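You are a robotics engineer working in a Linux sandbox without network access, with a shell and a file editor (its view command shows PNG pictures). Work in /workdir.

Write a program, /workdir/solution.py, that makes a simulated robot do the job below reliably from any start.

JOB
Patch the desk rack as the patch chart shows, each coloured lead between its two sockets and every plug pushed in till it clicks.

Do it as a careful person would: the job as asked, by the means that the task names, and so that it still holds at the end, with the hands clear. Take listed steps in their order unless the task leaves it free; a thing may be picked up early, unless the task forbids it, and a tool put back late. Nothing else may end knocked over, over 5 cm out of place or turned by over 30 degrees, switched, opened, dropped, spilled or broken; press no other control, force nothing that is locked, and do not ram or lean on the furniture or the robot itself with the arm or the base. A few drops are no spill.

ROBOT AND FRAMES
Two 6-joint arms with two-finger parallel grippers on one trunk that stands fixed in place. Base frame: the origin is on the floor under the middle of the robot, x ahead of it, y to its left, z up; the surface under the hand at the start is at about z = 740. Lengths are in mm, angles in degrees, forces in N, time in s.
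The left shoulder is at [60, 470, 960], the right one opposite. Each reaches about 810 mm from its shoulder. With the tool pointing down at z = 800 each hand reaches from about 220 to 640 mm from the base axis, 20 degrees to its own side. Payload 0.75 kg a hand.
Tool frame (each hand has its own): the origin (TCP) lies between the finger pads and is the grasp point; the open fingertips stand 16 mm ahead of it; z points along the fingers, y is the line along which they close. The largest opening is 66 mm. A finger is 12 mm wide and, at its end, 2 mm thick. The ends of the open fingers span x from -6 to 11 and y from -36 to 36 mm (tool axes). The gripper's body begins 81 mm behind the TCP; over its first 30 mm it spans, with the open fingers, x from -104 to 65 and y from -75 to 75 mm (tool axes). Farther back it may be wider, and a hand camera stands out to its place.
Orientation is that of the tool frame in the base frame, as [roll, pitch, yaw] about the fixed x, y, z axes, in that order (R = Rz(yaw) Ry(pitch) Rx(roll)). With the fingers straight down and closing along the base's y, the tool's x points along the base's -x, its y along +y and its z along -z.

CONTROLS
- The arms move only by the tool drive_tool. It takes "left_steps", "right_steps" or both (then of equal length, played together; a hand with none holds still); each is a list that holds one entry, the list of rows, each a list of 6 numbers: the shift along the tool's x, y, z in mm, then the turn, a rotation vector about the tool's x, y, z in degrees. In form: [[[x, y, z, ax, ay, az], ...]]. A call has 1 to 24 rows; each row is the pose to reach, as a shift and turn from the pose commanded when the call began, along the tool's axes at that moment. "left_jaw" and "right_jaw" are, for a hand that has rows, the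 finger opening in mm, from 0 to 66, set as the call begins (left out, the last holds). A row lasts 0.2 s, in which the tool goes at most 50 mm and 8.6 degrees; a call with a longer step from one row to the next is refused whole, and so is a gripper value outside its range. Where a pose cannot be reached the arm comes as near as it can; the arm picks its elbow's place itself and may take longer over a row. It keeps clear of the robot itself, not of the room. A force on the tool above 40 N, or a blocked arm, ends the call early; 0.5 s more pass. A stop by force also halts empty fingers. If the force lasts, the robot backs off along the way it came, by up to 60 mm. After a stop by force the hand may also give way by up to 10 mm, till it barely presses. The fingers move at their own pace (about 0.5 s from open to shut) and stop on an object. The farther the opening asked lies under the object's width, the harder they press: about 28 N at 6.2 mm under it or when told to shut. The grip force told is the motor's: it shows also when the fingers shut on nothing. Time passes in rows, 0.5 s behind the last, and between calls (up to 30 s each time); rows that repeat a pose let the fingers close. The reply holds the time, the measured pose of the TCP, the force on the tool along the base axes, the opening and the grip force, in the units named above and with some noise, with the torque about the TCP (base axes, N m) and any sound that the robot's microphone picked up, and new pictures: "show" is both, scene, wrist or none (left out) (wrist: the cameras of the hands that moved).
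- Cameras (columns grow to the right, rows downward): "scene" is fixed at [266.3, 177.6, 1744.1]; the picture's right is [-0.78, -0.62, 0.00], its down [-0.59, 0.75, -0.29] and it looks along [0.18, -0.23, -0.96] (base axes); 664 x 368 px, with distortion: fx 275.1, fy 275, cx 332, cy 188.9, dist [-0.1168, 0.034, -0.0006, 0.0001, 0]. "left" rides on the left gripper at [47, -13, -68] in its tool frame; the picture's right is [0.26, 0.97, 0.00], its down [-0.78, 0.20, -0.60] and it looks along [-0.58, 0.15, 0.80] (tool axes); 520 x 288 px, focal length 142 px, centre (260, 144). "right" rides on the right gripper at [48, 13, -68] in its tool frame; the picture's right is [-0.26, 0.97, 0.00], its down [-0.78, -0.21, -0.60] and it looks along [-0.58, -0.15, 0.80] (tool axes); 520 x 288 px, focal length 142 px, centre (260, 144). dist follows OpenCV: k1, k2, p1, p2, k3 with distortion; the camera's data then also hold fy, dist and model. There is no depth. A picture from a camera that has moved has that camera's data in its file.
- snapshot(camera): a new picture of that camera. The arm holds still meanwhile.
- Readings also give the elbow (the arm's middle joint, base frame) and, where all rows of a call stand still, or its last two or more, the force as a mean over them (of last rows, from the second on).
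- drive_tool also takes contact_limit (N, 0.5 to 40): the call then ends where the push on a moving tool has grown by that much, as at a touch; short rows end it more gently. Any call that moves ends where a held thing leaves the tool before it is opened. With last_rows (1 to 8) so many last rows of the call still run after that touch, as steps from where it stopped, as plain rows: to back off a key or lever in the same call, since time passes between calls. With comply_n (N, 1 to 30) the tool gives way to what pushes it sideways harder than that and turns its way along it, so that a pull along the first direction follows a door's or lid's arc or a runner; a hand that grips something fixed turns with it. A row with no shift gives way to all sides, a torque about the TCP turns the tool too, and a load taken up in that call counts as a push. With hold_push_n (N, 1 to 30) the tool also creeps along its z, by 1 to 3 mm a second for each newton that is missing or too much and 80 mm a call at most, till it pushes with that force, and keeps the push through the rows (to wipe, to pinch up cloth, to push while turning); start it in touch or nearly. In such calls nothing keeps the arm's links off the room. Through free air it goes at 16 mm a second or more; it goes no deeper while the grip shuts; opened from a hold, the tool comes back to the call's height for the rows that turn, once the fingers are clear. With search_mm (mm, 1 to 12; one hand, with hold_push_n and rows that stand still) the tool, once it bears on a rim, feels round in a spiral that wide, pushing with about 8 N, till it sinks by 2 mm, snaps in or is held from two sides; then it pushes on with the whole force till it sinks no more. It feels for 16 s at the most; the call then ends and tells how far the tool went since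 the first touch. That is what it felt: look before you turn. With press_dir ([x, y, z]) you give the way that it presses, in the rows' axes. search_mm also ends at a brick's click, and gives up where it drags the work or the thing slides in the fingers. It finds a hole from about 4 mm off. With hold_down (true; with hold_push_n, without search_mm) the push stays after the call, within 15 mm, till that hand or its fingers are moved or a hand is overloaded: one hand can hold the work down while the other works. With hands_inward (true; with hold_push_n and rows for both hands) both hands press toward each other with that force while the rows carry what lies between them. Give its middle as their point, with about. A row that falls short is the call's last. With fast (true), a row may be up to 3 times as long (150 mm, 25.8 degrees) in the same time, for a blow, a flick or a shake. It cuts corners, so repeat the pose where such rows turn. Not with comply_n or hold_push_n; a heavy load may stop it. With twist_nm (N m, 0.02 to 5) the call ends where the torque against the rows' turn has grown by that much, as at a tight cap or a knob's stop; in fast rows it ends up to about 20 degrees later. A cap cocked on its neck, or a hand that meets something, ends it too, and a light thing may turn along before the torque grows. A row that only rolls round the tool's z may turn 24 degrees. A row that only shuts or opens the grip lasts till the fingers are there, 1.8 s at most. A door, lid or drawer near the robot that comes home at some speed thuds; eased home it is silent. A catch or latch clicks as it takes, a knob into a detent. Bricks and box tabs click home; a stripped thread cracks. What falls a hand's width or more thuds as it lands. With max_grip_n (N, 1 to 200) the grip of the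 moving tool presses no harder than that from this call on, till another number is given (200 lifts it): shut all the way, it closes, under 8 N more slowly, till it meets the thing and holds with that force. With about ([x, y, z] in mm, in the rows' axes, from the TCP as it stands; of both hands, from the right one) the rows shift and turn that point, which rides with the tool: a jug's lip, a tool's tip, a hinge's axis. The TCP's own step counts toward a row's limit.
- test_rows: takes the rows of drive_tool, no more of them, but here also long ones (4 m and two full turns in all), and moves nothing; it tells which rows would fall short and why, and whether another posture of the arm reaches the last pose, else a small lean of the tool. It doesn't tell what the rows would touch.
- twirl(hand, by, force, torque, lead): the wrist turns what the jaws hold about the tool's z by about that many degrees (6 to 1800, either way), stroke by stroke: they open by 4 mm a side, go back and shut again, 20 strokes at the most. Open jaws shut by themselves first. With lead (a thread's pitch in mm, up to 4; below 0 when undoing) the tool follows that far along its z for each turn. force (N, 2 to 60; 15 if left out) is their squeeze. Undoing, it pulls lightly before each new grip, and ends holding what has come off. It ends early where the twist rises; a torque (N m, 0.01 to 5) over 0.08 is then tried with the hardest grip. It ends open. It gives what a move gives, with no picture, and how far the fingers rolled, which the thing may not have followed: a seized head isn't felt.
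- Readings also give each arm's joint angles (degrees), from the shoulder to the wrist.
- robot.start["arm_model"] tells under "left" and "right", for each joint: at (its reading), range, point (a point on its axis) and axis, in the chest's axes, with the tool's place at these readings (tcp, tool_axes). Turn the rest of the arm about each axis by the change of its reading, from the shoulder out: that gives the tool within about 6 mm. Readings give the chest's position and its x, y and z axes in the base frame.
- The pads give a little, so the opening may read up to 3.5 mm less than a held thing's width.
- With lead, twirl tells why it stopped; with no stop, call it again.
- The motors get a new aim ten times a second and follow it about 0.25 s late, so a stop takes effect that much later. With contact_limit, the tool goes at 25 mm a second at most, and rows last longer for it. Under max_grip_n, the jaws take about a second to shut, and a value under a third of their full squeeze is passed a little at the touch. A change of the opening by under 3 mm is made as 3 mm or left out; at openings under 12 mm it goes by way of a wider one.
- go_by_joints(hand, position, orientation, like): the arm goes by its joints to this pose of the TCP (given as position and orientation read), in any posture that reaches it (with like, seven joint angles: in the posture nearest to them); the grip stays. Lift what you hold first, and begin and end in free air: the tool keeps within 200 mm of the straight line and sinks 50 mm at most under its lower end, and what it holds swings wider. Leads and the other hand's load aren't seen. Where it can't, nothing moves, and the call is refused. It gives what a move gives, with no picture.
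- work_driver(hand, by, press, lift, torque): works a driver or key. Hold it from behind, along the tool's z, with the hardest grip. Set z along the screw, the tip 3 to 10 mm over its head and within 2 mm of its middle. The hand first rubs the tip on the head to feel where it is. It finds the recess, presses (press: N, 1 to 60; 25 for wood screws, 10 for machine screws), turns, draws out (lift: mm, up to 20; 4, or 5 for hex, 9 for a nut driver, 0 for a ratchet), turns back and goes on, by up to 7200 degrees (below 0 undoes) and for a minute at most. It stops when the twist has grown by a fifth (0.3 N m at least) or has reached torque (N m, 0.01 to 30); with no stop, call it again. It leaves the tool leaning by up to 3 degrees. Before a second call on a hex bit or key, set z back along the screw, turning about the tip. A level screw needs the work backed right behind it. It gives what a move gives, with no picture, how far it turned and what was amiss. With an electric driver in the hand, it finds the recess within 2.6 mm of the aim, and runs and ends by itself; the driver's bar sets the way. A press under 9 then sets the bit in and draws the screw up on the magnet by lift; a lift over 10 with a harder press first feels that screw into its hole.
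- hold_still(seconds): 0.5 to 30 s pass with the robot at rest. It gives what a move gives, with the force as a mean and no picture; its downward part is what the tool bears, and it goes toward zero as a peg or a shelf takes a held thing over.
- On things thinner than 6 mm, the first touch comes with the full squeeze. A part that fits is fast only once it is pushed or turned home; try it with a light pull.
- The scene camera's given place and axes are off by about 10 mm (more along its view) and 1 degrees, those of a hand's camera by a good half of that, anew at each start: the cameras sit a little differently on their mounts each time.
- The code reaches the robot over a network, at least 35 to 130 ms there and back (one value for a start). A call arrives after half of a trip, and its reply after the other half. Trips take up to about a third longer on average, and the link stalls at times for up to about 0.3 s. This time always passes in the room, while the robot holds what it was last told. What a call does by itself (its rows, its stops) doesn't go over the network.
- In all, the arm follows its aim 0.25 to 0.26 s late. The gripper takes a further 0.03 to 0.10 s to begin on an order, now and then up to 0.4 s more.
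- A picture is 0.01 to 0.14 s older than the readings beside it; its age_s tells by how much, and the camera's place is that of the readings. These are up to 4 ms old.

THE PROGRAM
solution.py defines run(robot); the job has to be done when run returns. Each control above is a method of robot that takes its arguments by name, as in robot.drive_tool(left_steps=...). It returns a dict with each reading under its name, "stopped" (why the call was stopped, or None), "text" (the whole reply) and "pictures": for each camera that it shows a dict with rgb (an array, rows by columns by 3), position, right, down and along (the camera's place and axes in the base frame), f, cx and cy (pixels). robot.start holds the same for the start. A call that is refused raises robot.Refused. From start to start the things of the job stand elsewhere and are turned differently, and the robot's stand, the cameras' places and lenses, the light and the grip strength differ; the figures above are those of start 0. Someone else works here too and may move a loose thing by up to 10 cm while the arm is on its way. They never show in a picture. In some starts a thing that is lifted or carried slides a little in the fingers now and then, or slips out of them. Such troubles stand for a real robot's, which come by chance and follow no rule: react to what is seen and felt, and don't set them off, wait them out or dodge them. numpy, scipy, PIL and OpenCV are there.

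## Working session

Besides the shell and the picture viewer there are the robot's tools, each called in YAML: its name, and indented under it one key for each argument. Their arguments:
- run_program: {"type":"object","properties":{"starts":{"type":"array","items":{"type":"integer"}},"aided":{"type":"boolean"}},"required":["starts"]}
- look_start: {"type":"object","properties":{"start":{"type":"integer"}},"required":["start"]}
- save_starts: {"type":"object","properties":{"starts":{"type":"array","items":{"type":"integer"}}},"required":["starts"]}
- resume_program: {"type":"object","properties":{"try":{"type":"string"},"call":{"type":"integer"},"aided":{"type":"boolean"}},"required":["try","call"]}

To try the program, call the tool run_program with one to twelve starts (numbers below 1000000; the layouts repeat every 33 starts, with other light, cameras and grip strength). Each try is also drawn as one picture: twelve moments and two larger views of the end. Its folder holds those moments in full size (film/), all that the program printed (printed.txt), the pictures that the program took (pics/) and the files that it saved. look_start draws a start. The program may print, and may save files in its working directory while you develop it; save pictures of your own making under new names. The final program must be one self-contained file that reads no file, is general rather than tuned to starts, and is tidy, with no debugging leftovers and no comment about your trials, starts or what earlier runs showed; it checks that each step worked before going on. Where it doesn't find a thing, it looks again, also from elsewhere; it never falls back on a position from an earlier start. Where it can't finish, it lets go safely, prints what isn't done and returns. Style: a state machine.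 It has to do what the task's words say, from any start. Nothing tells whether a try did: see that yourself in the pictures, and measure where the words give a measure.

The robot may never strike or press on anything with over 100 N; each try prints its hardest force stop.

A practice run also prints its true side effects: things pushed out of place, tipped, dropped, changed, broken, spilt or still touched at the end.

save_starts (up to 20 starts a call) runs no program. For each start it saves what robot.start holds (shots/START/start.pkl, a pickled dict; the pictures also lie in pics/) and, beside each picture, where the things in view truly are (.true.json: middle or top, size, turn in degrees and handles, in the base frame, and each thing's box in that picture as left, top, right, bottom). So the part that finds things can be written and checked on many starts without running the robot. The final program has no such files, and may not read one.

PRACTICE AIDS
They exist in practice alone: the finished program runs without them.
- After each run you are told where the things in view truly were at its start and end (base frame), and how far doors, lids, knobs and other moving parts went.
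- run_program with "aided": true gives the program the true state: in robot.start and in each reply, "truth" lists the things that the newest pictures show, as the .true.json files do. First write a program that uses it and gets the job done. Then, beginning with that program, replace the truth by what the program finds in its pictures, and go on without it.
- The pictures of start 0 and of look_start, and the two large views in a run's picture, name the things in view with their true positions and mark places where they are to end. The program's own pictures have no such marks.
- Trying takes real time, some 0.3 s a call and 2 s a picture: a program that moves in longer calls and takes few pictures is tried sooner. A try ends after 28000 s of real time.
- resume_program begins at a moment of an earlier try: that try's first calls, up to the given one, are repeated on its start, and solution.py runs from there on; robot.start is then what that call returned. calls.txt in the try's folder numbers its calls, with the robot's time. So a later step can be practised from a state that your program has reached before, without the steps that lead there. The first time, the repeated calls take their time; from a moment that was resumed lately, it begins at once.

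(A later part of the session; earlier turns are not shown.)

```bash
cd /workdir && cat src/j_grips.py src/j_cables.py devlog.py
```

```text
# ---------------------------------------------------------------- grips

OPENING = 24.0
HOVER = 55.0        # of the hand over its place for a grip
GRIP_PLACES = {42.0: 0.0, 49.0: 0.15, 57.0: 0.4, 66.0: 0.6, 72.0: 1.0}     # behind the tip, with their costs
AWKWARD = 5.0       # the cost from which on a plug is better laid down and taken anew
BURIED = 3.0        # the cost of what is in the way from which on a plug is first pulled out by its cable

# Lean and turn of the hand, and their cost; a grip that costs AWKWARD or more can't push a plug in.
GRIP_STYLES = ((30, 0, 0.0), (24, 0, 0.2), (10, 0, AWKWARD), (10, 180, AWKWARD + 1))

# The pose is the tool's, in the frame of what it takes.
Grip = namedtuple("Grip", "cost obstruction arm pose behind handy")


def hand_points(opening):
    """Points on and between the fingers and on the gripper's body, in the tool frame."""
    fingers = [(x, share * (opening / 2 + 1.9 + 0.4 * t), 16 - t)
               for t in (0, 8, 16, 26, 38, 50) for x in (-1.2 - 0.35 * t, 3.5 - 0.07 * t, 8.5 + 0.21 * t)
               for share in np.linspace(-1, 1, 13)]
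    body = [*product((-104, -75), (-25, -8, 8, 25), (-81, -111)), *product((-20, 20), (-75, -55, 55, 75), [-81]),
            *product([65], (-30, 30), [-68])]
    return np.array(fingers + body, float)


HAND_POINTS = hand_points(OPENING)


def intrusion(points, filled, margin):
    """How far points reach into a margin round the plugs in these sockets and their stiff cable ends, or under them."""
    x, y, z = points.T
    depths = [np.minimum(np.minimum(radius - np.abs(y - SOCKETS[socket, 1]), radius + SOCKETS[socket, 2] - z), x + length)
              for socket in filled for radius, length in ((6.5, 60.0), (3.0, 98.0))]
    return max(np.max(depths) + margin, 0.0) if depths else 0.0


def crowding(tool, filled):
    """The cost of a tool pose for coming close to plugs in their sockets, to the rack or to the desk."""
    points = tool(HAND_POINTS)
    x, _, z = points.T
    if np.minimum(x + 5, RACK_TOP + 5 - z).max() > 0 or z[HAND_POINTS[:, 2] < -60].min() < 10:
        return HOPELESS
    depth = intrusion(points, filled, 4.0)
    return (depth / 3) ** 2 + 20 * (depth > 5.5)


def widest_opening(tool, filled):
    """How far the fingers can open at a pose without meeting the desk or plugs in their sockets."""
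    for opening in (50, 42, 34):
        points = tool(hand_points(opening))
        if points[:, 2].min() > 1.5 and not intrusion(points, filled, 2.0):
            return opening
    return OPENING


def hovering(tool):
    """The pose above a grip from which to look at it, with the wide open fingers clear of the rack."""
    near = tool(hand_points(66))[:, 0].max() > -15
    return tool.shifted((RACK_TOP + 18 if near else HOVER) * Z)


def grip_pose(behind, lean, roll=0.0, turn=0.0):
    """The tool's pose in the frame of a plug that lies on the desk, with the open fingertips just off the desk."""
    axes = tool_axes(turn, lean, roll)
    lowest = (HAND_POINTS[HAND_POINTS[:, 2] == 16] @ axes.T)[:, 2].min()
    reach = (0.3 - PLUG_HEIGHT - lowest) / np.cos(np.radians(roll))
    contact = np.array([3.0, 0, (reach + 3.0 * np.sin(np.radians(lean))) / np.cos(np.radians(lean))])
    return Pose(-behind * X - axes @ contact, axes)


def off_desk(tool):
    """The tool's pose, raised if need be till the fingertips clear the desk."""
    return tool.shifted(max(0.3 - tool(HAND_POINTS)[:, 2].min(), 0) * Z)


def as_held(plug, centred=False):
    """A plug's pose in the tool frame, rolled about its own axis till its y lies along the line of the jaws."""
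    keep = np.array([1, not centred, 1])
    axis = unit(plug.R[:, 0] * keep)
    up = unit(np.cross(axis, -Y * np.sign(axis[0])))
    return Pose(plug.p * keep, np.stack([axis, np.cross(up, axis), up], 1))


def bite(held):
    """How far the fingertips reach past the axis of a held plug."""
    return -held.inv()([(-1.2, 0, 16), (8.5, 0, 16)])[:, 2].min()


def best_roll(arm, held, socket, filled):
    """The least cost of pushing a held plug home in a socket, and the roll about its axis that has it."""
    options = []
    for roll in -arm.side * np.array([0, -10, 10, 18, 26, 33, 40]):
        tool = in_socket(socket, HOME_DEPTH + 1, roll) @ held.inv()
        options.append((arm.posture(tool)[0] + crowding(tool, set(filled) - {socket}) + (roll / 32) ** 2, roll))
    return min(options)


def way_up(tool, held, filled):
    """The least shift along the desk after which the hand and its plug can rise freely."""
    body = (tool @ held)(-np.arange(0, 100, 5)[:, None] * X)

    def cost(shift):
        return (max(body[:, 0].max() + shift[0] + 18, 0) ** 2 / 9 + (intrusion(body + shift, filled, 10.0) / 2) ** 2
                + crowding(tool.shifted(shift), filled) + np.hypot(shift[0], 1.5 * shift[1]) / 25)

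    return min(np.array(list(product(range(0, -101, -5), (0, -8, 8, -16, 16), [0]))), key=cost)


def clutter(pictures, points, colours, own=None):
    """How surely a lead of these colours covers each point, in the picture that shows it freest.

    own gives the colour of the lead that is to be taken, and points along its part that doesn't count."""
    values = [np.full(len(points), np.nan)]
    for picture in pictures:
        uv = picture.project(picture.camera, points)
        counts = True
        if own:
            sight = unit(points - picture.camera.p)
            counts = np.linalg.norm(np.cross(own[1][:, None] - picture.camera.p, sight), axis=-1).min(0) > 9.5
        value = sum(picture.paint_at(PAINT[name], uv) * (counts if own and name in (own[0], "white") else 1)
                    for name in colours)
        values.append(np.where(picture.free(uv, 0), value, np.nan))
    values = np.fmin.reduce(values)
    return np.maximum(np.where(np.isnan(values), 0.0, values) - 0.3, 0).mean()


def patch(xs, half_width, z):
    return np.array(list(product(xs, np.arange(-half_width, half_width + 0.1, 1.5), [z])))


def hindrance(pictures, place, own, raised, snags):
    """The cost of a grip for what lies where the fingertips go, what hangs where the fingers lean, and grips that failed."""
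    below = clutter(pictures, place(patch(np.arange(-8, 8.1, 2), 15, -1.5)), LEAD_COLOURS, own)
    above = clutter(pictures, place(patch(np.arange(-26, 0, 2), 18, 17)), raised, own)
    return 25 * below + 15 * above + 3.5 * sum(np.exp(-(np.linalg.norm(place.p - snag) / 11) ** 2) for snag in snags)


def grips_at(arm, thing, behind, obstruction, filled):
    """For each style, the best grip that far behind the origin of a thing."""
    for lean, turn, extra in GRIP_STYLES:
        grips = []
        for roll in (0, -7, 7, -13, 13):
            pose = grip_pose(behind, lean, roll, turn)
            in_the_way = min(obstruction + crowding(thing @ pose, filled), 2.5 * BURIED)
            cost = arm.posture(thing @ pose)[0] + (roll / 11) ** 2 + extra + GRIP_PLACES.get(behind, 0) + in_the_way
            grips.append(Grip(cost, in_the_way, arm, pose, behind, extra < AWKWARD))
        yield min(grips, key=lambda grip: grip.cost)


def plug_grips(arm, pictures, colour, plug, filled, snags):
    """The ways for an arm to take a plug; filled gives the colours in the sockets."""
    own = colour, plug(-np.arange(0, 125, 4)[:, None] * X)
    across = clutter(pictures, plug(patch(np.r_[-78:-65:2, -49:-28:2], 3, 6)), [name for name in LEAD_COLOURS if name != colour])
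    grips = []
    for behind in GRIP_PLACES:
        obstruction = 30 * across + hindrance(pictures, plug @ Pose(-behind * X), own, set(filled.values()), snags)
        grips += grips_at(arm, plug, behind, obstruction, filled)
    return grips


def cable_grip(arm, picture, colour, plug, filled, snags):
    """The tool's pose for taking a plug's cable at a free place, or None."""
    points = trace_cable([picture], colour, plug, 17)
    shows = paint_seen([picture], colour, points)
    best = HOPELESS / 4, None
    for k in range(2, len(points) - 2):
        along = points[k - 1] - points[k + 1]
        place = Pose([*points[k, :2], PLUG_HEIGHT], rot(np.degrees(np.arctan2(along[1], along[0])) * Z))
        if shows[k - 1:k + 2].mean() > 0.7 and place.p[0] > DESK_FRONT + 55:
            obstruction = hindrance([picture], place, (colour, points), set(filled.values()), snags)
            for grip in grips_at(arm, place, 0.0, obstruction, filled):
                cost = 0.3 * grip.cost + grip.obstruction + k / 8
                best = min(best, (cost, place @ grip.pose), key=lambda entry: entry[0])
    return best[1]


def way_out(arm, picture, tool, colour, plug, filled):
    """The pull on a cable after which its plug, trailing behind, lies freest."""
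    middle = plug(-50 * X)
    distance = np.linalg.norm(tool.p - middle)
    others = [name for name in LEAD_COLOURS if name != colour]

    def cost(pull):
        end = tool.p + pull
        axis = unit(middle - end) * [1, 1, 0]
        after = Pose([*(end + (distance + 50) * axis)[:2], PLUG_HEIGHT], rot(np.degrees(np.arctan2(axis[1], axis[0])) * Z))
        way = np.linspace(tool.p, end, 10)[:, None] * [1, 1, 0] + patch([0], 12, 5)
        return (arm.posture(tool.shifted(pull))[0] / 3 + sum(3 * np.exp(-((after(-55 * X)[1] - SOCKETS[s, 1]) / 30) ** 2) for s in filled)
                + 25 * clutter([picture], after(patch(np.arange(-85, 0, 4), 12, 0)), others)
                + 25 * clutter([picture], way.reshape(-1, 3), others) + crowding(tool.shifted(pull), filled)
                + max(DESK_FRONT + 25 - end[0], 0) / 5 + max(after.p[0] - plug.p[0] + 45, 0) / 10
                + 1 - unit(pull) @ unit(tool.p - middle))

    return min((length * heading(yaw) for length in (50, 70, 90) for yaw in range(90, 271, 15)), key=cost)


# ---------------------------------------------------------------- cables

def paint_seen(pictures, colour, points):
    """How surely each point has a colour, in the first of some pictures that has it in view."""
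    values = np.full(points.shape[:-1], np.nan)
    for picture in pictures:
        unseen = np.isnan(values)
        if unseen.any():
            uv = picture.project(picture.camera, points[unseen])
            values[unseen] = np.where(picture.free(uv, 0), sample(picture.paints[PAINT[colour]], uv), np.nan)
    return np.nan_to_num(values, nan=0.3)


def trace_cable(pictures, colour, plug, steps, goal=None):
    """Points 8 mm apart along the cable that leaves a plug on the desk; if a goal is given, they lead there."""
    bends = np.radians([-22, -13, -6, 0, 6, 13, 22])
    paths = plug([[(-86.0, y, 0)] for y in (-6, -3, 0, 3, 6)]) * [1, 1, 0] + 3 * Z
    angles, scores = np.full(5, np.radians(yaw_of(plug) + 180)), -0.3 * np.abs(np.arange(-2, 3))
    for left in range(steps, 0, -1):
        angles = (angles[:, None] + bends).ravel()
        along = np.stack([np.cos(angles), np.sin(angles), 0 * angles], 1)
        paths = np.repeat(paths, len(bends), 0)
        ends = paths[:, -1] + 8 * along
        paths = np.concatenate([paths, ends[:, None]], 1)
        across = ends + np.multiply.outer([-1.5, 0, 1.5], np.cross(Z, along))
        scores = (scores[:, None] - 2.5 * bends ** 2).ravel() + paint_seen(pictures, colour, across).mean(0)
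        if goal is not None:
            scores -= np.maximum(np.linalg.norm(ends - goal, axis=1) / 8 - left, 0)
        order = np.argsort(-scores)
        _, distinct = np.unique(np.rint(np.c_[ends[order, :2] / 1.5, 10 * angles[order]]), axis=0, return_index=True)
        keep = order[np.sort(distinct)[:400]]
        paths, angles, scores = paths[keep], angles[keep], scores[keep]
    return paths[0]


def trace_lead(pictures, colour, first, second):
    """A line along a lead from plug to plug, with a straight piece from each plug to the rack."""
    lines = []
    for start, stop, order in ((first, second, 1), (second, first, -1)):
        line = trace_cable(pictures, colour, start, 50, stop(-70 * X))
        lines.append(line[:np.linalg.norm(line - stop(-88 * X), axis=1).argmin() + 1][::order])
    line = max(lines, key=lambda line: paint_seen(pictures, colour, line).sum())
    barrels = np.array([plug(-55 * X) for plug in (first, second)])
    return np.vstack([barrels[0] * Y, barrels[0], line, barrels[1], barrels[1] * Y])


def crossings(first, second):
    """Where two lines cross, seen from above: for each crossing, the number of points along either line."""
    a, b, offset = np.diff(first, axis=0)[:, None], np.diff(second, axis=0), second[:-1] - first[:-1, None]
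    shares = np.stack([np.cross(offset, b)[..., 2], np.cross(offset, a)[..., 2]], -1) / (np.cross(a, b)[..., 2:] + 1e-9)
    inside = ((shares >= 0) & (shares < 1)).all(-1)
    return np.argwhere(inside) + shares[inside]


def unbroken(pictures, colour, line, place):
    """How surely a lead shows all the way past a place on its line."""
    points = np.stack([np.interp(place + np.linspace(-1, 1, 17), np.arange(len(line)), row) for row in line.T], 1)
    across = np.cross(Z, unit(points[-1] - points[0]))
    return paint_seen(pictures, colour, points + np.linspace(-2, 2, 5)[:, None, None] * across).max(0).min()


# ---------------------------------------------------------------- how the leads are wound round each other
# For each other lead a plug has a mark, a whole number: along a cable, the mark is mirrored in that of each cable
# it passes under. The spread of the four marks of two leads is their winding, however their slack lies.

APART, CROSSED = 1, 2       # windings; with a higher one two leads are hooked into each other

# A plug: its lead's colour, the middle and half the extent of its barrel along the rack, each arm's cost of
# taking it, its socket once it is in one, its marks, and the leads that were carried across it.
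End = namedtuple("End", "colour y half taking socket marks under", defaults=(None, None, frozenset()))


def read_marks(pictures, leads):
    """The marks that the plugs of two leads, each given as its colour and its plugs, have for the other lead."""
    lines = [trace_lead(pictures, *lead) for lead in leads]
    places = crossings(*lines)
    votes = np.array([unbroken(pictures, leads[0][0], lines[0], s) - unbroken(pictures, leads[1][0], lines[1], t)
                      for s, t in places] + [0.0])
    lower = (np.where(np.abs(votes) > 0.4, votes, max(votes, key=abs))[:-1] > 0).astype(int)
    for k, line in enumerate(lines):
        # A plug is lifted on its way to the rack, so it goes over whatever lies there.
        lower[(places[:, k] < 1) | (places[:, k] > len(line) - 2)] = 1 - k

    def piece(k, place):
        return k * (np.sum(lower == 0) + 1) + np.sum(places[lower == k, k] < place)

    rules = np.eye(len(places) + 2)
    for place, k in zip(places, lower):
        before = piece(k, place[k])
        rules[before + 1, before] += 1
        rules[before + 1, piece(1 - k, place[1 - k])] -= 2
    marks = np.linalg.inv(rules)[:, piece(1, 0)] * np.linalg.det(rules)
    return [[round(marks[piece(k, place)]) for place in (0, np.inf)] for k in (0, 1)]


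def winding(ends, first, second):
    marks = [end.marks[second if end.colour == first else first] for end in ends if end.colour in (first, second)]
    return max(marks) - min(marks)


def passed(ends, k, y):
    """The plugs that plug k passes on its way to y, in their order."""
    return sorted((j for j, end in enumerate(ends) if (end.y - ends[k].y) * (end.y - y) < 0),
                  key=lambda j: abs(ends[j].y - ends[k].y))


def exchanged(ends, upper, lower):
    """The plugs after one of them has gone across another."""
    over, under = ends[upper], ends[lower]
    if over.colour == under.colour:
        marks = {colour: 2 * over.marks[colour] - mark for colour, mark in under.marks.items()}
    else:
        marks = {**under.marks, over.colour: 2 * over.marks[under.colour] - under.marks[over.colour]}
    return [*ends[:lower], under._replace(marks=marks), *ends[lower + 1:]]


def moved(ends, k, end, carried):
    """The plugs after plug k has come to lie as end does.

    Carried, it goes over the others. If it has slid there, it undoes a crossing where it can, and else
    goes over loose plugs and under those in sockets."""
    for j in passed(ends, k, end.y):
        after = exchanged(ends, k, j)
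        if not carried:
            options = [after, exchanged(ends, j, k)][::1 if ends[j].socket is None else -1]
            after = min(options, key=lambda option: sum(winding(option, end.colour, colour) for colour in ends[k].marks))
        elif ends[j].colour != end.colour and len({mate.marks[ends[j].colour] for mate in ends if mate.colour == end.colour}) == 1:
            after[j] = after[j]._replace(under=after[j].under | {end.colour})
        ends = after
    return [*ends[:k], end._replace(marks=ends[k].marks, under=ends[k].under), *ends[k + 1:]]


def separate_leads(colours):
    """The plugs of leads that lie side by side, out of the way."""
    return [End(colour, 1000.0 + 10 * rank + plug, 0.0, None, None,
                {other: int(colour < other) for other in colours if other != colour})
            for rank, colour in enumerate(colours) for plug in range(2)]


def followed(ends, seen):
    """The plugs as they are seen now, with the marks that they have come by; those that aren't seen come last."""
    distance = [[(new.y - old.y) ** 2 + 1e9 * (new.colour != old.colour) for old in ends] for new in seen]
    order = list(linear_sum_assignment(np.reshape(distance, (-1, len(ends))))[1])
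    ends = [ends[k] for k in order] + [end._replace(socket=None) for k, end in enumerate(ends) if k not in order]
    for k in sorted(range(len(seen)), key=lambda k: -abs(seen[k].y - ends[k].y)):
        ends = moved(ends, k, seen[k], False)
    return ends


import pickle, time as _time
LOGS=[]
np.set_printoptions(suppress=True,precision=2,linewidth=200)
def plain(x):
    if isinstance(x,Pose): return (x.p,x.R)
    if isinstance(x,dict): return {a:plain(b) for a,b in x.items()}
    return x
CUR={'state':'','job':None,'arm':None,'looks':0}
def LOG(arm,kind,pics=None,**k):
    rep={a:b for a,b in arm.reply.items() if a!='pictures'}
    LOGS.append(plain(dict(kind=kind,state=CUR['state'],h=arm.hand,q=arm.q.copy(),rep=rep,pics=pics,mount=arm.mount,tool=arm.tool if arm.errors else None,**k)))
def P(*a):
    open('dev.txt','a').write(' '.join(str(x) for x in a)+'\n')
def _wrap(owner,name,after):
    f=getattr(owner,name) if owner else globals()[name]
    def g(*a,**k):
        r=f(*a,**k); after(r,*a,**k); return r
    g.__name__=name
    setattr(owner,name,g) if owner else globals().__setitem__(name,g)
def _take(r,arm,reply):
    if hasattr(arm,'errors'):
        CUR['arm']=arm
        ex=[l for l in reply['text'].split('\n') if not l.startswith(('left','right','chest','time','stops so far'))]
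        if ex: P('    !',reply['time'],ex)
        LOG(arm,'take')
_wrap(Arm,'take',_take)
_wrap(Arm,'glide',lambda r,arm,path,*a,**k:LOG(arm,'glide',target=path[-1],bias=arm.bias,band=arm.band,command=arm.command))
def _look(r,arm,*a):
    CUR['looks']+=1; r.n=CUR['looks']
    LOG(arm,'look',pics=arm.reply['pictures'][arm.hand],camera=r.camera,n=r.n,sees=arm.sees_rack,seated=set(CUR['job'].filled),origin=arm.errors.origin,ekf=arm.errors.state)
    if CUR['state'] in('calibrate',): P('  look',r.n,arm.hand,arm.sees_rack,CUR.get('track'))
_wrap(Arm,'look',_look)
_wrap(None,'track_rack',lambda r,*a:CUR.__setitem__('track',(round(r[2]),round(float(r[3]),2))))
def _rec(r,pic,prior,colour,spread):
    arm=CUR['arm']; p=r[0]; it=arm.tool.inv()@p
    LOG(arm,'plug',plug=p,prior=prior,colour=colour,n=pic.n,like=r.likeness,agree=r.agreeing,spread=spread)
    P('  see',pic.n,CUR['track'],colour,'like %.2f'%r.likeness,r.agreeing,'tip',p.p,'ax',np.array([yaw_of(p),np.degrees(p.R[2,0])]),'inhand',it.p,np.degrees([it.R[1,0],np.arctan2(it.R[2,0],it.R[0,0])]),'w',arm.width)
_wrap(None,'recognise_plug',_rec)
_wrap(Arm,'settle',lambda r,arm,pose,point,*a:P('  settle %.2f'%r,arm.tool(point)-pose(point),'q',arm.q))
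def _press(r,arm,pose,point,force):
    j=CUR['job']; P('  press',force,(arm.tool@j.held).p-SOCKETS[j.socket],'F',arm.force,arm.width,arm.clicked)
_wrap(Arm,'press',_press)
def _first(loose,job):
    LOG(CUR['arm'],'loose',loose=[(c,plain(p)) for c,p in loose],views=[p.n for p in CUR['job'].pictures])
    P('  loose',[p.n for p in CUR['job'].pictures],' '.join('%s(%.0f,%.0f,%.0f)'%(c[0],*p.p[:2],yaw_of(p)) for c,p in loose))
_wrap(Job,'find_all',_first)
#SCRIPT
_wrap(Planner,'first_step',lambda r,pl,ends,w:LOG(CUR['arm'],'plan',ends=[tuple(e) for e in ends],step=r))
def _wind(ends):
    return ' '.join('%s%s=%d'%(a[0],b[0],winding(ends,a,b)) for a,b in combinations(sorted({e.colour for e in ends}),2) if winding(ends,a,b)>1)
_wrap(Planner,'first_step',lambda r,pl,ends,w:P('  plan [%s] %.1f'%(_wind(ends),pl.plan.cost),' '.join('%s%.0f%s'%(ends[k].colour[0],ends[k].y,'>%d'%so if sp is None else '~%.0f'%sp) for k,so,sp in pl.plan.moves)))
_wrap(None,'read_marks',lambda r,p,leads:P('  marks',leads[0][0],leads[1][0],r))
_wrap(Arm,'hop',lambda r,arm,q:P('  hop',q,arm.q))
_wrap(None,'way_out',lambda r,*a:P('  way_out',r))
_wrap(None,'cable_grip',lambda r,*a:P('  cable_grip',r and (r.p,yaw_of(r))))
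_wrap(None,'free_spot',lambda r,arm,pics,c,plug,held,y,yaw,f:P('  free_spot',y,r and ((r@held).p,round(yaw_of(r@held)))))
def _state(name):
    f=getattr(Job,name)
    def g(self):
        CUR['state']=name; CUR['job']=self; m=self; t=CUR['arm'].reply['time'] if CUR['arm'] else 0
        extra=''
        if name in('approach','grasp','drag'): extra='%s %s->%d cost %.2f obs %.2f behind %d spot %s at %s yaw %.0f'%(m.arm.hand,m.colour,m.socket,m.grip.cost,m.grip.obstruction,m.grip.behind,m.spot if m.spot is None else round(m.spot),m.plug.p[:2],yaw_of(m.plug))
        if name in('push','back_out') and self.held: extra='tip %s F %s roll %d'%((m.arm.tool@self.held).p-SOCKETS[m.socket],m.arm.force,self.roll)
        P(t,name.upper(),extra)
        try: return f(self)
        except Interrupted as e: P('  INTERRUPTED',e); raise
    g.__name__=name; setattr(Job,name,g)
for _n in 'find_rack read_chart survey approach grasp lay_down withdraw carry enter back_out push release recover inspect regrip finish study_leads calibrate clear_view lift drag put_back'.split():
    if hasattr(Job,_n): _state(_n)
_wrap(Job,'setback',lambda r,self,why,state:P('  FAIL',why))
_wrap(None,'read_dots',lambda r,p:P('  dots',p.n,''.join('RYBWG-'[k] if v>0.9 else 'rybwg_'[k] if v>0 else '?' for k,v in zip(r.argmax(1),r.max(1)))))
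_wrap(None,'find_chart',lambda r,p:P('  chart',r[0].minus(p.camera),'%.2f'%r[1]))
_wrap(None,'fit_mount',lambda r,*a:P('  mount %.2f'%r[1]))
_wrap(None,'way_up',lambda r,tool,held,f:P('  way_up',r,'bite %.1f'%bite(held)))
_run=run
def print(*a):
    if a[0].startswith(('All','Not')): __import__('builtins').print(a[0][:150])
def run(robot):
    t=_time.process_time()
    if 'IDS' in globals(): CUR['start']=IDS[min(IDS,key=lambda k:np.linalg.norm(np.array(k)-robot.start['right_position']))]
    try: _run(robot)
    finally:
        P('cpu',_time.process_time()-t); pickle.dump(LOGS,open('log.pkl','wb'))
```

```bash
cd /workdir && cat src/a_geometry.py src/b_picture.py src/e_plug.py; cat sb.py od.py tl.py lg.py; ls; ls runs 2>/dev/null | tail -5
```

```text
from collections import Counter, defaultdict, namedtuple
from functools import lru_cache
from itertools import combinations, product
from math import copysign, exp

import cv2
import numpy as np
from scipy.optimize import least_squares, linear_sum_assignment
from scipy.spatial.transform import Rotation

X, Y, Z = np.eye(3)
HANDS = ("left", "right")


# ---------------------------------------------------------------- geometry

def rot(vector):
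    """Matrix of a rotation vector in degrees."""
    return cv2.Rodrigues(np.radians(np.asarray(vector, float)))[0]


def unrot(matrix):
    """Rotation vector in degrees of a matrix."""
    return np.degrees(Rotation.from_matrix(matrix).as_rotvec())


def unit(v):
    return v / (np.linalg.norm(v, axis=-1, keepdims=True) + 1e-12)


def wrap(angle):
    return (angle + 180.0) % 360.0 - 180.0


def heading(yaw):
    return np.array([np.cos(np.radians(yaw)), np.sin(np.radians(yaw)), 0.0])


def yaw_of(pose):
    return np.degrees(np.arctan2(pose.R[1, 0], pose.R[0, 0]))


class Pose:
    """A rigid frame: its origin p and its axes, the columns of R."""

    def __init__(self, p, R=np.eye(3)):
        self.p = np.array(p, float)
        self.R = np.array(R, float)

    def __matmul__(self, other):
        return Pose(self.p + self.R @ other.p, self.R @ other.R)

    def __call__(self, points):
        return np.asarray(points, float) @ self.R.T + self.p

    def inv(self):
        return Pose(-self.R.T @ self.p, self.R.T)

    def moved(self, step):
        """Shifted by step[:3] and turned about its origin by step[3:]."""
        return Pose(self.p + step[:3], rot(step[3:]) @ self.R)

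    def shifted(self, shift):
        return Pose(self.p + shift, self.R)

    def minus(self, other):
        """The step that moves the other pose onto this one."""
        return np.r_[self.p - other.p, unrot(self.R @ other.R.T)]


def robust_fit(residual, start, scale, prior, rounds=6):
    """Gauss-Newton with Cauchy weights and a Gaussian prior round zero (spreads or a covariance).

    Returns the parameters, their covariance and the residuals."""
    x = np.array(start, float)
    pull = np.linalg.inv(prior if np.ndim(prior) == 2 else np.diag(np.square(prior)))
    r = residual(x)
    jacobian = np.stack([(residual(x + 0.01 * e) - r) / 0.01 for e in np.eye(len(x))], 1)
    for k in range(rounds):
        weight = 1.0 / (1.0 + (r / (scale * max(1.0, 4.0 - k))) ** 2)
        normal = jacobian.T @ (jacobian * weight[:, None]) + pull
        x -= np.linalg.solve(normal, jacobian.T @ (weight * r) + pull @ x)
        r = residual(x)
    return x, np.linalg.inv(normal), r


def best_of_swarm(score, spread, rounds=9, size=400):
    """Cross-entropy search round zero; score takes a batch of parameter rows."""
    rng = np.random.default_rng(0)
    spread = np.asarray(spread, float)
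    mean, root = np.zeros(len(spread)), np.diag(spread)
    for k in range(rounds):
        swarm = mean + rng.normal(size=(size * (4 if k == 0 else 1), len(spread))) @ root.T
        swarm[0] = mean
        values = score(swarm)
        elite = swarm[np.argsort(-values)[:size // 10]]
        offsets = elite - mean
        mean = elite.mean(0)
        root = np.linalg.cholesky(0.5 * offsets.T @ offsets / len(elite)
                                  + 0.7 * np.cov(elite.T) + np.diag(0.004 * spread) ** 2)
    return mean, float(score(mean[None])[0])


# ---------------------------------------------------------------- pictures

WOOD = np.array([180.0, 148.0, 115.0])
PAINTS = {
    "wood": [(180, 148, 115), (115, 90, 66), (75, 52, 34)],
    "dark": [(28, 27, 27), (62, 62, 64)],
    "white": [(235, 235, 235), (150, 147, 142)],
    "cream": [(228, 216, 172), (150, 135, 100)],
    "red": [(205, 55, 48), (110, 26, 22)],
    "yellow": [(240, 205, 45), (170, 135, 20)],
    "blue": [(50, 90, 210), (68, 90, 138), (36, 46, 76)],
    "green": [(50, 150, 60), (78, 148, 98), (42, 80, 48)],
}
PAINT = {name: k for k, name in enumerate(PAINTS)}
LEAD_COLOURS = ("red", "yellow", "blue", "white", "green")


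def colour_features(rgb):
    rgb = np.asarray(rgb, np.float32)
    total = rgb.sum(-1) + 45.0
    r, g, b = (rgb[..., k] for k in range(3))
    return np.stack([(r - g) / total * 38.0, (b - g) / total * 30.0, np.log(total) * 3.0], -1)


class Picture:
    """A camera picture. The camera's frame (right, down, along) is pose as the robot gives it, and camera
    as it truly is in the desk frame."""

    def __init__(self, data):
        self.rgb = np.asarray(data["rgb"], np.float32)
        axes = np.stack([data["right"], data["down"], data["along"]], 1)
        self.pose = Pose(data["position"], Rotation.from_matrix(axes).as_matrix())
        self.focal = np.array([data["f"], data.get("fy", data["f"])])
        self.centre = np.array([data["cx"], data["cy"]]) - 0.5
        self.dist = data.get("dist")
        self.size = np.array(self.rgb.shape[1::-1])
        self.blocked = np.zeros(self.rgb.shape[:2], np.uint8)
        self.rgb = self._balanced()
        self.camera = self._paints = None

    def _balanced(self):
        """The picture with the desk's wood brought to its standard colour."""
        pixels = self.rgb[::3, ::3].reshape(-1, 3) + 1.0
        ratio = np.log(pixels[:, ::2] / pixels[:, 1:2])
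        lit = pixels[:, 1] > 70
        middle = np.log(WOOD[::2] / WOOD[1])
        for reach in (0.13, 0.08, 0.06):
            wood = lit & (np.abs(ratio - middle).max(1) < reach)
            if wood.mean() < 0.02:
                return self.rgb
            middle = np.median(ratio[wood], 0)
        green = np.percentile(pixels[wood, 1], 60)
        return self.rgb * (WOOD / (green * np.exp([middle[0], 0.0, middle[1]]))).astype(np.float32)

    @property
    def paints(self):
        """For each paint, a map of how surely a pixel has it."""
        if self._paints is None:
            features = colour_features(cv2.GaussianBlur(self.rgb, (0, 0), 0.6))
            cost = np.stack([np.min([((features - colour_features(c)) ** 2).sum(-1) for c in shades], 0)
                             for shades in PAINTS.values()])
            odds = np.exp(cost.min(0) - cost)
            self._paints = (odds / odds.sum(0)).astype(np.float32)
        return self._paints

    def pixel(self, local):
        """Pixels of points given in the camera's frame."""
        depth = local[..., 2:]
        xy = local[..., :2] / np.maximum(depth, 1.0)
        if self.dist is not None:
            k1, k2, p1, p2, k3 = self.dist
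            x, y = np.clip(xy[..., 0], -3, 3), np.clip(xy[..., 1], -3, 3)
            r = x * x + y * y
            grow = 1 + r * (k1 + r * (k2 + r * k3))
            xy = np.stack([x * grow + 2 * p1 * x * y + p2 * (r + 2 * x * x),
                           y * grow + p1 * (r + 2 * y * y) + 2 * p2 * x * y], -1)
        return np.where(depth > 1.0, xy * self.focal + self.centre, -1e4)

    def project(self, camera, points):
        return self.pixel((points - camera.p) @ camera.R)

    def free(self, uv, margin=2.0):
        """Whether pixels lie in the picture and aren't hidden by the hand."""
        inside = ((uv >= margin) & (uv <= self.size - 1 - margin)).all(-1)
        col, row = np.moveaxis(np.clip(np.rint(uv), 0, self.size - 1).astype(int), -1, 0)
        return inside & (self.blocked[row, col] == 0)

    def block_fingers(self, mount):
        """Mark what the fingers hide: what is dark grey below the line through their tips."""
        a, b = self.project(mount, np.array([[10.0, -30, 17], [10, 30, 17]]))
        rows, cols = np.indices(self.blocked.shape)
        smooth = cv2.blur(self.rgb, (3, 3))
        grey = (smooth.max(-1) < 125) & (np.ptp(smooth, axis=-1) < 22)
        grey &= rows - a[1] > (cols - a[0]) * (b[1] - a[1]) / (b[0] - a[0])
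        _, parts = cv2.connectedComponents(cv2.morphologyEx(grey.astype(np.uint8), cv2.MORPH_OPEN, np.ones((5, 5))))
        fingers = np.isin(parts, parts[-40:]) & (parts > 0)
        self.blocked = cv2.dilate(fingers.astype(np.uint8), np.ones((5, 5)))

    def paint_at(self, paint, uv):
        col, row = np.moveaxis(np.clip(np.rint(uv), 0, self.size - 1).astype(int), -1, 0)
        return self.paints[paint, row, col]


def sample(image, uv):
    """Bilinear samples of an image at an array of pixels."""
    flat = np.asarray(uv, np.float32).reshape(-1, 2)
    count = len(flat)
    flat = np.concatenate([flat, np.zeros((-count % 1024, 2), np.float32)]).reshape(-1, 1024, 2)
    values = cv2.remap(image, flat, None, cv2.INTER_LINEAR, borderMode=cv2.BORDER_REPLICATE)
    return values.reshape(-1, *image.shape[2:])[:count].reshape(*uv.shape[:-1], *image.shape[2:])


def find_edges(picture, uv, normal, reach, ridge, group, breadth=1.0, known=None):
    """Search along each normal for a step in colour or, where ridge is set, a dark line.

    Steps of one group share their change of colour, unless it is known. Returns the offsets in pixels and their strengths."""
    pace = 0.5
    offsets = np.arange(-reach - 2.0, reach + 2.01, pace)
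    along = normal[:, ::-1] * [1, -1]
    grid = uv[:, None] + offsets[:, None] * normal[:, None]
    breadth = np.broadcast_to(breadth, len(uv))[:, None, None]
    profile = sum(sample(picture.rgb, grid + k * breadth * along[:, None]) for k in (-1, 0, 1)) / 3
    slope = 0.5 * (profile[:, 5:-3] - profile[:, 3:-5] + profile[:, 6:-2] - profile[:, 2:-6])
    change = profile[:, -4:].mean(1) - profile[:, :4].mean(1)
    for g in np.unique(group):
        change[group == g] = np.median(change[group == g], 0)
    if known is not None:
        change = np.where(known.any(1, keepdims=True), known, change)
    grey = profile.mean(-1)
    hollow = 0.5 * (grey[:, 1:-7] + grey[:, 7:-1]) - 0.25 * (grey[:, 3:-5] + 2 * grey[:, 4:-4] + grey[:, 5:-3])
    response = np.where(ridge[:, None], 1.5 * hollow, np.einsum("nkc,nc->nk", slope, unit(change)))
    peak = np.clip(response.argmax(1), 1, response.shape[1] - 2)
    before, best, after = (response[np.arange(len(uv)), peak + k] for k in (-1, 0, 1))
    is_peak = (best >= before) & (best >= after) & (best > 0)
    fraction = np.clip(0.5 * (after - before) / np.maximum(2 * best - before - after, 1e-6), -0.5, 0.5)
    return offsets[peak + 4] + fraction * pace, np.where(is_peak, best, 0.0)


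def edge_spread(strength):
    """Standard error in pixels of an edge of this strength."""
    return np.hypot(0.25, 4.0 / np.maximum(strength, 1.0))



# ---------------------------------------------------------------- plugs
# A plug's frame: origin at its tip, x the way it points. Its parts are given by their distance behind the tip.

PLUG_HEIGHT, HOME_DEPTH, CABLE_LENGTH = 6.8, 25.0, 350.0
HAIRPIN = 50.0      # between the plugs of a slack lead
FLANK, RING, SHOULDER, BAND, HEEL = range(5)
BODY, BY_BAND, ON_BAND, BESIDE, NOSE = range(5)
Sighting = namedtuple("Sighting", "plug agreeing likeness")


def plug_edges():
    """Edge points of a plug: distance behind the tip, radius, angle from the side facing the camera, kind, group."""
    rows = []

    def add(behind, radius, angle, kind):
        group = rows[-1][-1] + 1 if rows else 0
        rows.extend([*row, kind, group] for row in zip(*np.broadcast_arrays(behind, radius, angle)))

    for angle in (-90, 90):
        for behind in (np.linspace(28, 38, 7), np.linspace(40, 50, 6), np.linspace(65, 73, 5)):
            add(behind, np.interp(behind, [28, 57, 73], [6.2, 6.52, 6.18]), angle, FLANK)
    for behind in (8.2, 12.93):
        add(behind, 3.17, np.linspace(-40, 40, 5), RING)
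    add(25.26, 5.8, np.linspace(-50, 50, 9), SHOULDER)
    for behind in (52.16, 62.1):
        add(behind, 6.52, np.linspace(-55, 55, 11), BAND)
    for side in (-1, 1):
        add(80.6, 4.2, side * np.linspace(42, 58, 3), HEEL)
    rows = np.array(rows)
    return rows[:, 0], rows[:, 1], np.radians(rows[:, 2]), rows[:, 3].astype(int), rows[:, 4].astype(int)


PLUG_EDGES = plug_edges()


def plug_points(tip, axis, eye, behind, radius, angle):
    """Points on the surface of plugs (tips and axes may be batches), as seen from an eye."""
    tip, axis = tip[..., None, :], axis[..., None, :]
    toward = eye - tip
    toward = toward - axis * (toward * axis).sum(-1, keepdims=True)
    distance = np.linalg.norm(toward, axis=-1)
    toward = unit(toward)
    limit = np.arccos(np.minimum(radius / distance, 0.9))
    angle = np.clip(angle, -limit, limit)[..., None]
    across = np.cross(axis, toward)
    return tip - behind[:, None] * axis + radius[:, None] * (np.cos(angle) * toward + np.sin(angle) * across)


def plug_pixels(picture, plug, behind, radius, angle):
    return picture.project(picture.camera, plug_points(plug.p, plug.R[:, 0], picture.camera.p, behind, radius, angle))


def telling_colour(colour):
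    """The direction in colour that tells a plug from the desk, lit or in shadow."""
    if colour == "white":
        return np.array([0.1, 0.5, 0.85])
    paint = np.array(PAINTS[colour][0], float)
    return paint - unit(WOOD) * (paint @ unit(WOOD))


def measure_plug_edges(picture, plug, colour, reach):
    """Edge points of a plug near where its pose expects them: index, pixel, normal, standard error and contrast."""
    behind, radius, angle, kind, group = PLUG_EDGES
    uv = plug_pixels(picture, plug, behind, radius, angle)
    side = kind == FLANK
    tangent = plug_pixels(picture, plug, behind + side, radius, angle + 0.05 * ~side) - uv
    inner = plug_pixels(picture, plug, behind + np.where(kind == HEEL, -1, ~side), radius, angle * ~side) - uv
    scale = np.linalg.norm(plug_pixels(picture, plug, behind + 1, radius, angle) - uv, axis=1)
    eye = -plug.inv()(picture.camera.p)[0]
    use = picture.free(uv, reach + 2) & (scale > np.array([0.3, 0.9, 0.3, 0.35, 0.9])[kind])
    index = np.flatnonzero(use & ((kind != SHOULDER) | (eye > 15)) & ((kind != HEEL) | (eye < 90)))
    if len(index) < 8:
        return index[:0], uv[:0], uv[:0], scale[:0], scale[:0]
    uv, normal, kind = uv[index], unit(tangent[index])[:, ::-1] * [1, -1], kind[index]
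    inward = np.sign((inner[index] * normal).sum(1))
    known = np.outer(inward * np.isin(kind, (FLANK, SHOULDER, HEEL)), telling_colour(colour))
    offset, strength = find_edges(picture, uv, normal, reach, kind == RING, group[index], 0.6, known)
    found = uv + offset[:, None] * normal
    error = edge_spread(strength) * np.array([1.7, 1.0, 1.3, 0.8, 1.3])[kind]
    before, after = (sample(picture.rgb, found + k * normal).mean(1) + 10 for k in (-2.5, 2.5))
    contrast = (before - after) / (before + after) * (kind != RING)
    return [part[strength > 5] for part in (index, found, normal, error, contrast)]


def plug_moved(plug, step):
    """The plug moved in its own axes about the middle of its barrel."""
    middle = Pose([-45.0, 0, 0])
    return plug @ middle.moved(step[:6]) @ middle.inv()


def fit_plug_edges(picture, prior, colour, spread, step):
    """Refine a plug's step from a prior pose on its edges. Returns its pose and how many edge points agree.

    A seventh parameter tells how far the bright side of an edge spreads into the dark one."""
    step, agreeing = np.r_[step, 0.0], 0
    for reach in (4, 2.5, 1.5):
        index, found, normal, error, contrast = measure_plug_edges(picture, plug_moved(prior, step), colour, reach)
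        if len(index) < 12:
            return plug_moved(prior, step), 0
        parts = [part[index] for part in PLUG_EDGES[:3]]

        def misfit(s):
            off = ((plug_pixels(picture, plug_moved(prior, s), *parts) - found) * normal).sum(1)
            return (off + (0.1 + s[6]) * contrast) / error

        step, _, residual = robust_fit(misfit, step, 1.5, np.r_[spread, 0.12])
        agreeing = int((np.abs(residual * error) < 0.7).sum())
    return plug_moved(prior, step), agreeing


def plug_patches():
    """Points on and round a plug: distance behind the tip, radius, angle, weight of its paint there, and part."""
    rows = []
    for behind in (27, 31, 36, 41, 46, 50, 65, 69, 73, 78):
        part = BY_BAND if 45 < behind < 70 else BODY
        rows += [(behind, 6.3 - 1.5 * (behind > 75), angle, 1.0, part) for angle in (-45, 0, 45)]
        rows += [(behind, radius, angle, -0.45, BESIDE) for radius in (8.5, 11.5) for angle in (-90, 90)]
    rows += [(behind, 6.7, angle, -0.4, ON_BAND) for behind in (55.5, 57.5, 59.5) for angle in (-35, 0, 35)]
    rows += [(behind, 6.0, angle, -0.5, BESIDE) for behind in (10, 16, 22, 86) for angle in (-90, 90)]
    rows += [(behind, 2.0, angle, -0.3, NOSE) for behind in (6, 11, 16, 21) for angle in (-90, 90)]
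    rows += [(behind, 2.0, 0, 0.7, BODY) for behind in (85, 89, 93)]
    rows = np.array(rows)
    return rows[:, 0], rows[:, 1], np.radians(rows[:, 2]), rows[:, 3], rows[:, 4]


PLUG_PATCHES = plug_patches()


def plug_likeness(picture, colour, tips, axes):
    """How much the picture shows a plug of this colour at each of a batch of poses; 1 is a perfect match."""
    behind, radius, angle, weight, part = PLUG_PATCHES
    uv = picture.project(picture.camera, plug_points(tips, axes, picture.camera.p, behind, radius, angle))
    seen = picture.free(uv, 0)
    paint = sample(picture.paints[PAINT[colour]], uv)
    seen &= (weight < 0) | (sum(picture.paint_at(PAINT[name], uv) for name in LEAD_COLOURS if name != colour) < 0.6)
    light = sample(picture.rgb, uv) @ unit(np.array(PAINTS[colour][0], np.float32))

    def mean(values, which):
        return (values * seen)[:, part == which].sum(1) / np.maximum(seen[:, part == which].sum(1), 1)

    full = np.maximum(weight, 0)
    shape = (paint * weight * seen).sum(1) / np.maximum(seen @ full, 0.6 * full.sum())
    band = np.clip(1 - mean(light, ON_BAND) / (mean(light, BY_BAND) + 1), 0, 1)
    band = np.where(seen[:, part == ON_BAND].sum(1) > 2, 0.25 + 0.75 * np.tanh(band / 0.4), 0.75)
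    return shape * band * (1 - (0.25 if colour == "white" else 0.5) * mean(paint, NOSE))


def match_plug(picture, prior, colour, spread):
    """The step from a prior pose at which the picture looks most like a plug, and the likeness there."""
    def score(steps):
        axes = Rotation.from_rotvec(np.radians(steps[:, 3:])).apply(X)
        tips = prior(steps[:, :3] + 45 * (axes - X))
        return plug_likeness(picture, colour, tips, axes @ prior.R.T) - 0.003 * ((steps / spread) ** 2).sum(1)

    return best_of_swarm(score, spread, 7, 150)


def recognise_plug(picture, prior, colour, spread):
    """A sighting of a plug that is expected near a prior pose."""
    spread = np.array(spread, float)
    step, likeness = match_plug(picture, prior, colour, spread)
    fits = [fit_plug_edges(picture, prior, colour, spread, start) for start in (step, np.zeros(6))]
    return Sighting(*fits[fits[1][1] > fits[0][1]], likeness)


def level(plug):
    """The plug as it would lie flat on the desk."""
    return Pose([*plug.p[:2], PLUG_HEIGHT], rot(yaw_of(plug) * Z))


def resting(plug):
    """The plug lying flat, unless it is clearly propped up by something."""
    pitch = np.degrees(np.arcsin(plug.R[2, 0]))
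    if plug(-50 * X)[2] < PLUG_HEIGHT + 3 and abs(pitch) < 7:
        return level(plug)
    return Pose(plug.p, rot(yaw_of(plug) * Z) @ rot(-pitch * Y))


def in_socket(socket, depth, roll=0.0):
    """A plug on a socket's axis, its tip that far in."""
    return Pose(SOCKETS[socket] + depth * X, rot(roll * X))


def mask_plug(picture, plug, blocked):
    """Block the pixels of a plug's barrel, or free a strip along its middle that was taken for the fingers."""
    stops, radius = ((26, 55, 80), 7.0) if blocked else ((0, 45, 95), 5.6)
    behind, angle = np.array(list(product(stops, np.radians([-90, 90])))).T
    outline = plug_pixels(picture, plug, behind, np.full(6, radius), angle)
    if np.abs(outline).max() < 2000:
        cv2.fillConvexPoly(picture.blocked, cv2.convexHull(np.rint(outline).astype(np.int32)), int(blocked))


def find_plugs(picture, colour, least=0.25):
    """The plugs of one colour that lie on the desk in a picture: likeness and pose, the best first."""
    grid = np.stack(np.meshgrid(np.arange(-380, -8, 2.5), np.arange(-620, 620, 2.5), [PLUG_HEIGHT]), -1)[:, :, 0]
    uv = picture.project(picture.camera, grid)
    paint = sample(picture.paints[PAINT[colour]], uv) * picture.free(uv, 0)
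    body = cv2.blur(paint.astype(np.float32), (4, 4)) - cv2.blur(paint.astype(np.float32), (17, 17))
    peaks = np.flatnonzero((body > 0.25) & (body > cv2.dilate(body, np.ones((3, 3))) - 0.12))
    spots = grid.reshape(-1, 3)[peaks[np.argsort(-body.ravel()[peaks])[:250]]]
    if not len(spots):
        return []
    yaws = np.arange(0, 360, 10.0)
    spot, yaw, behind = (a.ravel() for a in np.meshgrid(np.arange(len(spots)), np.arange(len(yaws)), [34, 42, 70]))
    axes = np.array([heading(a) for a in yaws])[yaw]
    tips = spots[spot] + behind[:, None] * axes
    values = np.concatenate([plug_likeness(picture, colour, tips[k:k + 4000], axes[k:k + 4000])
                             for k in range(0, len(tips), 4000)])
    values[tips[:, 0] > 5] = 0
    found, bands = [], tips - 52 * axes
    while len(found) < 4 and values.max() > 0.7 * least:
        best = values.argmax()
        prior = Pose(tips[best], rot(yaws[yaw[best]] * Z))
        step, value = match_plug(picture, prior, colour, np.array([3, 2, 0.5, 0.1, 0.5, 5]))
        found.append((value, plug_moved(prior, step)))
        local = found[-1][1].inv()(bands) + 52 * X
        values[(np.abs(local[:, 0]) < 32) & (np.abs(local[:, 1]) < 10)] = 0
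    return sorted((entry for entry in found if entry[0] > least), key=lambda entry: -entry[0])


def locate_plug(picture, prior, colour):
    """The pose of a plug that a close picture shows about at a prior pose, be it propped up, or None."""
    seen = recognise_plug(picture, prior, colour, [6, 5, 2, 0.1, 3, 6])
    if seen.agreeing < 60:
        eye = picture.camera.p
        for _, plug in find_plugs(picture, colour):
            middle = plug(-50 * X)
            for height in (PLUG_HEIGHT, 18, 30, 42) if np.linalg.norm(middle - prior(-50 * X)) < 45 else ():
                raised = plug.shifted((eye - middle) * (height - middle[2]) / (eye - middle)[2])
                other = recognise_plug(picture, raised, colour, [4, 3, 5, 0.1, 10, 5])
                seen = other if other.agreeing > seen.agreeing + 8 else seen
    return seen.plug if seen.likeness > 0.5 and seen.agreeing > 32 else None
def sub(f,a,b,n=1):
    s=open(f).read(); assert s.count(a)>=1,(f,a); open(f,'w').write(s.replace(a,b) if n==0 else s.replace(a,b,n))
def between(f,a,b,new):
    s=open(f).read(); i=s.index(a); j=s.index(b,i) if b else len(s); open(f,'w').write(s[:i]+new+s[j:])
import sys,glob,re
only=sys.argv[2].split(',') if len(sys.argv)>2 else None
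for d in sorted(glob.glob('runs/%03d_*'%int(sys.argv[1])),key=lambda d:int(d.split('start')[1])):
    if only and d.split('start')[1] not in only: continue
    T=open(d+'/dev.txt').read().split('\n'); out=[]; first=None; t=0
    for l in T:
        if re.match(r'[0-9.]+ [A-Z]',l): t=float(l.split()[0])
        if 'loose' in l and first is None: first=l.split(']',1)[1]
        m=re.search(r'(GRASP|DRAG) (\w+) (\w+)->(\d+).*spot (\S+) at \[ *(\S+) +(\S+) *\] yaw (\S+)',l)
        if m:
            yaw=int(m[8]); import math; y=float(m[7])-55*math.sin(math.radians(yaw))
            out.append('%s%s%.0f%s'%('D:' if m[1]=='DRAG' else '',m[3][0],y,'/%d'%yaw if abs(yaw)>32 else '')); cur=m
        if 'free_spot' in l: out[-1]+='~%.0f'%float(l.split()[1])
        if 'heard: snap' in l: out[-1]+='>%s'%cur[4]
        if 'heard: thud' in l or 'heard: pop' in l: out[-1]+='[%s@%.0f]'%('thud' if 'thud' in l else 'pop',t)
        if 'FAIL' in l and out:
            k=next((b for a,b in (('force','F'),('blocked','B'),('go in','in'),('get down','down'),('home','home'),('left the','slip'),('reach','reach'),('shut','shut'),('where it','gone'),('No plug','none'),('room','room'),('its socket','out'),('no way','way')) if a in l),'?')
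            if '!'+k not in out[-1]: out[-1]+='!%s@%.0f'%(k,t)
    out=[o for k,o in enumerate(out) if not (o.startswith('D:') and o.split('!')[0] in [p.split('!')[0] for p in out[:k]])]
    P=sorted(re.findall(r'(\w)\((-?\d+),(-?\d+),(-?\d+)\)',first or ''),key=lambda p:-int(p[2]))
    last=open(d+'/printed.txt').read().strip().split('\n')[-1][:40]
    print(d.split('_')[1],'t%.0f'%t,last); print('    ',' '.join(out))
import sys,re
n,s,t0,t1=int(sys.argv[1]),sys.argv[2],float(sys.argv[3]),float(sys.argv[4]); pat=sys.argv[5] if len(sys.argv)>5 else '.'; t=0
for l in open('runs/%03d_start%s/dev.txt'%(n,s)):
    if re.match(r'[0-9.]+ [A-Z]',l): t=float(l.split()[0])
    if t0<=t<=t1 and re.search(pat,l) and not re.search(r"\['stops so far[^']*'\]",l): print(re.sub(r'\s+',' ',l).replace('[ ','[').replace(' ]',']').replace('the commanded pose is now the measured one','').replace('(the readings are from after the stop)','')[:190])
from rp import *
def load(run):
    L=pickle.load(open(glob.glob(f'runs/{run}*/log.pkl')[0] if '_' in run else run,'rb')) if not run.endswith('pkl') else pickle.load(open(run,'rb'))
    return L
def loadrun(n,s): return pickle.load(open(f'runs/{n:03d}_start{s}/log.pkl','rb'))
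def looks(L): return {e['n']:e for e in L if e['kind']=='look'}
def pic_of(e,hide=False):
    p=Picture(e['pics']); p.block_fingers(Pose(*e['mount'])); p.camera=Pose(*e['camera']); p.n=e['n']
    if hide:
        for s in e['seated']: mask_plug(p,in_socket(s,HOME_DEPTH),True)
    return p
def label(im,t): cv2.putText(im,str(t),(4,14),0,.5,(0,0,0),3);cv2.putText(im,str(t),(4,14),0,.5,(255,255,255),1); return im
def show(L,ns,cols=3,s=1.0,crop=None,marks=True):
    K=looks(L); ims=[]
    for n in ns:
        e=K[n]; p=pic_of(e); im=bgr(p,s)
        F=[f for f in L if f['kind']=='plug' and f['n']==n]
        if F and marks: dots(im,plug_pixels(p,Pose(*F[0]['plug']),*PLUG_EDGES[:3]),s,r=.7)
        if crop: im=im[int(crop[1]*s):int(crop[3]*s),int(crop[0]*s):int(crop[2]*s)].copy()
        ims.append(label(im,f"{n} {e['state']} {e['rep']['time']}"))
    mont(ims,cols)
if __name__=='__main__':
    a=sys.argv; show(loadrun(int(a[1]),int(a[2])),eval('['+a[3]+']'),int(a[4]),float(a[5]),eval(a[6]) if len(a)>6 else None)
ba0.py
ba1.py
ba2.py
ba3.py
build.sh
cam0.py
ch0.py
ch1.py
col0.py
dev.py
devlog.py
dq.py
ek.py
ev.py
ev2.py
exp1.py
exp2.py
exp3.py
exp4.py
exp5.py
f0.py
f1.py
f2.py
f3.py
fe.py
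fe2.py
fe3.py
fv.py
gm.py
ih.py
ih2.py
k1.py
k10.py
k2.py
k3.py
k4.py
k5.py
k6.py
k7.py
k8.py
k9.py
lg.py
lib0.py
mont.py
od.py
p1.py
p2.py
p3.py
p4.py
pa.sh
pb1.py
pd.py
pics
r1.py
r2.py
r3.py
r4.py
r5.py
r6.py
r7.py
r8.py
rc.py
rp.py
runs
rv.py
sb.py
script.py
shots
sm.py
solution.py
src
start0
sv.py
t1.py
t2.py
t3.py
tc.py
tc2.py
tc3.py
tc4.py
tl.py
tmp
ts.py
tv.py
tw.py
v1.py
v2.py
v3.py
v4.py
v5.py
v6.py
v7.py
v8.py
v9.py
xarm.py
z1.py
018_start27
018_start30
018_start4
018_start6
018_start8
```

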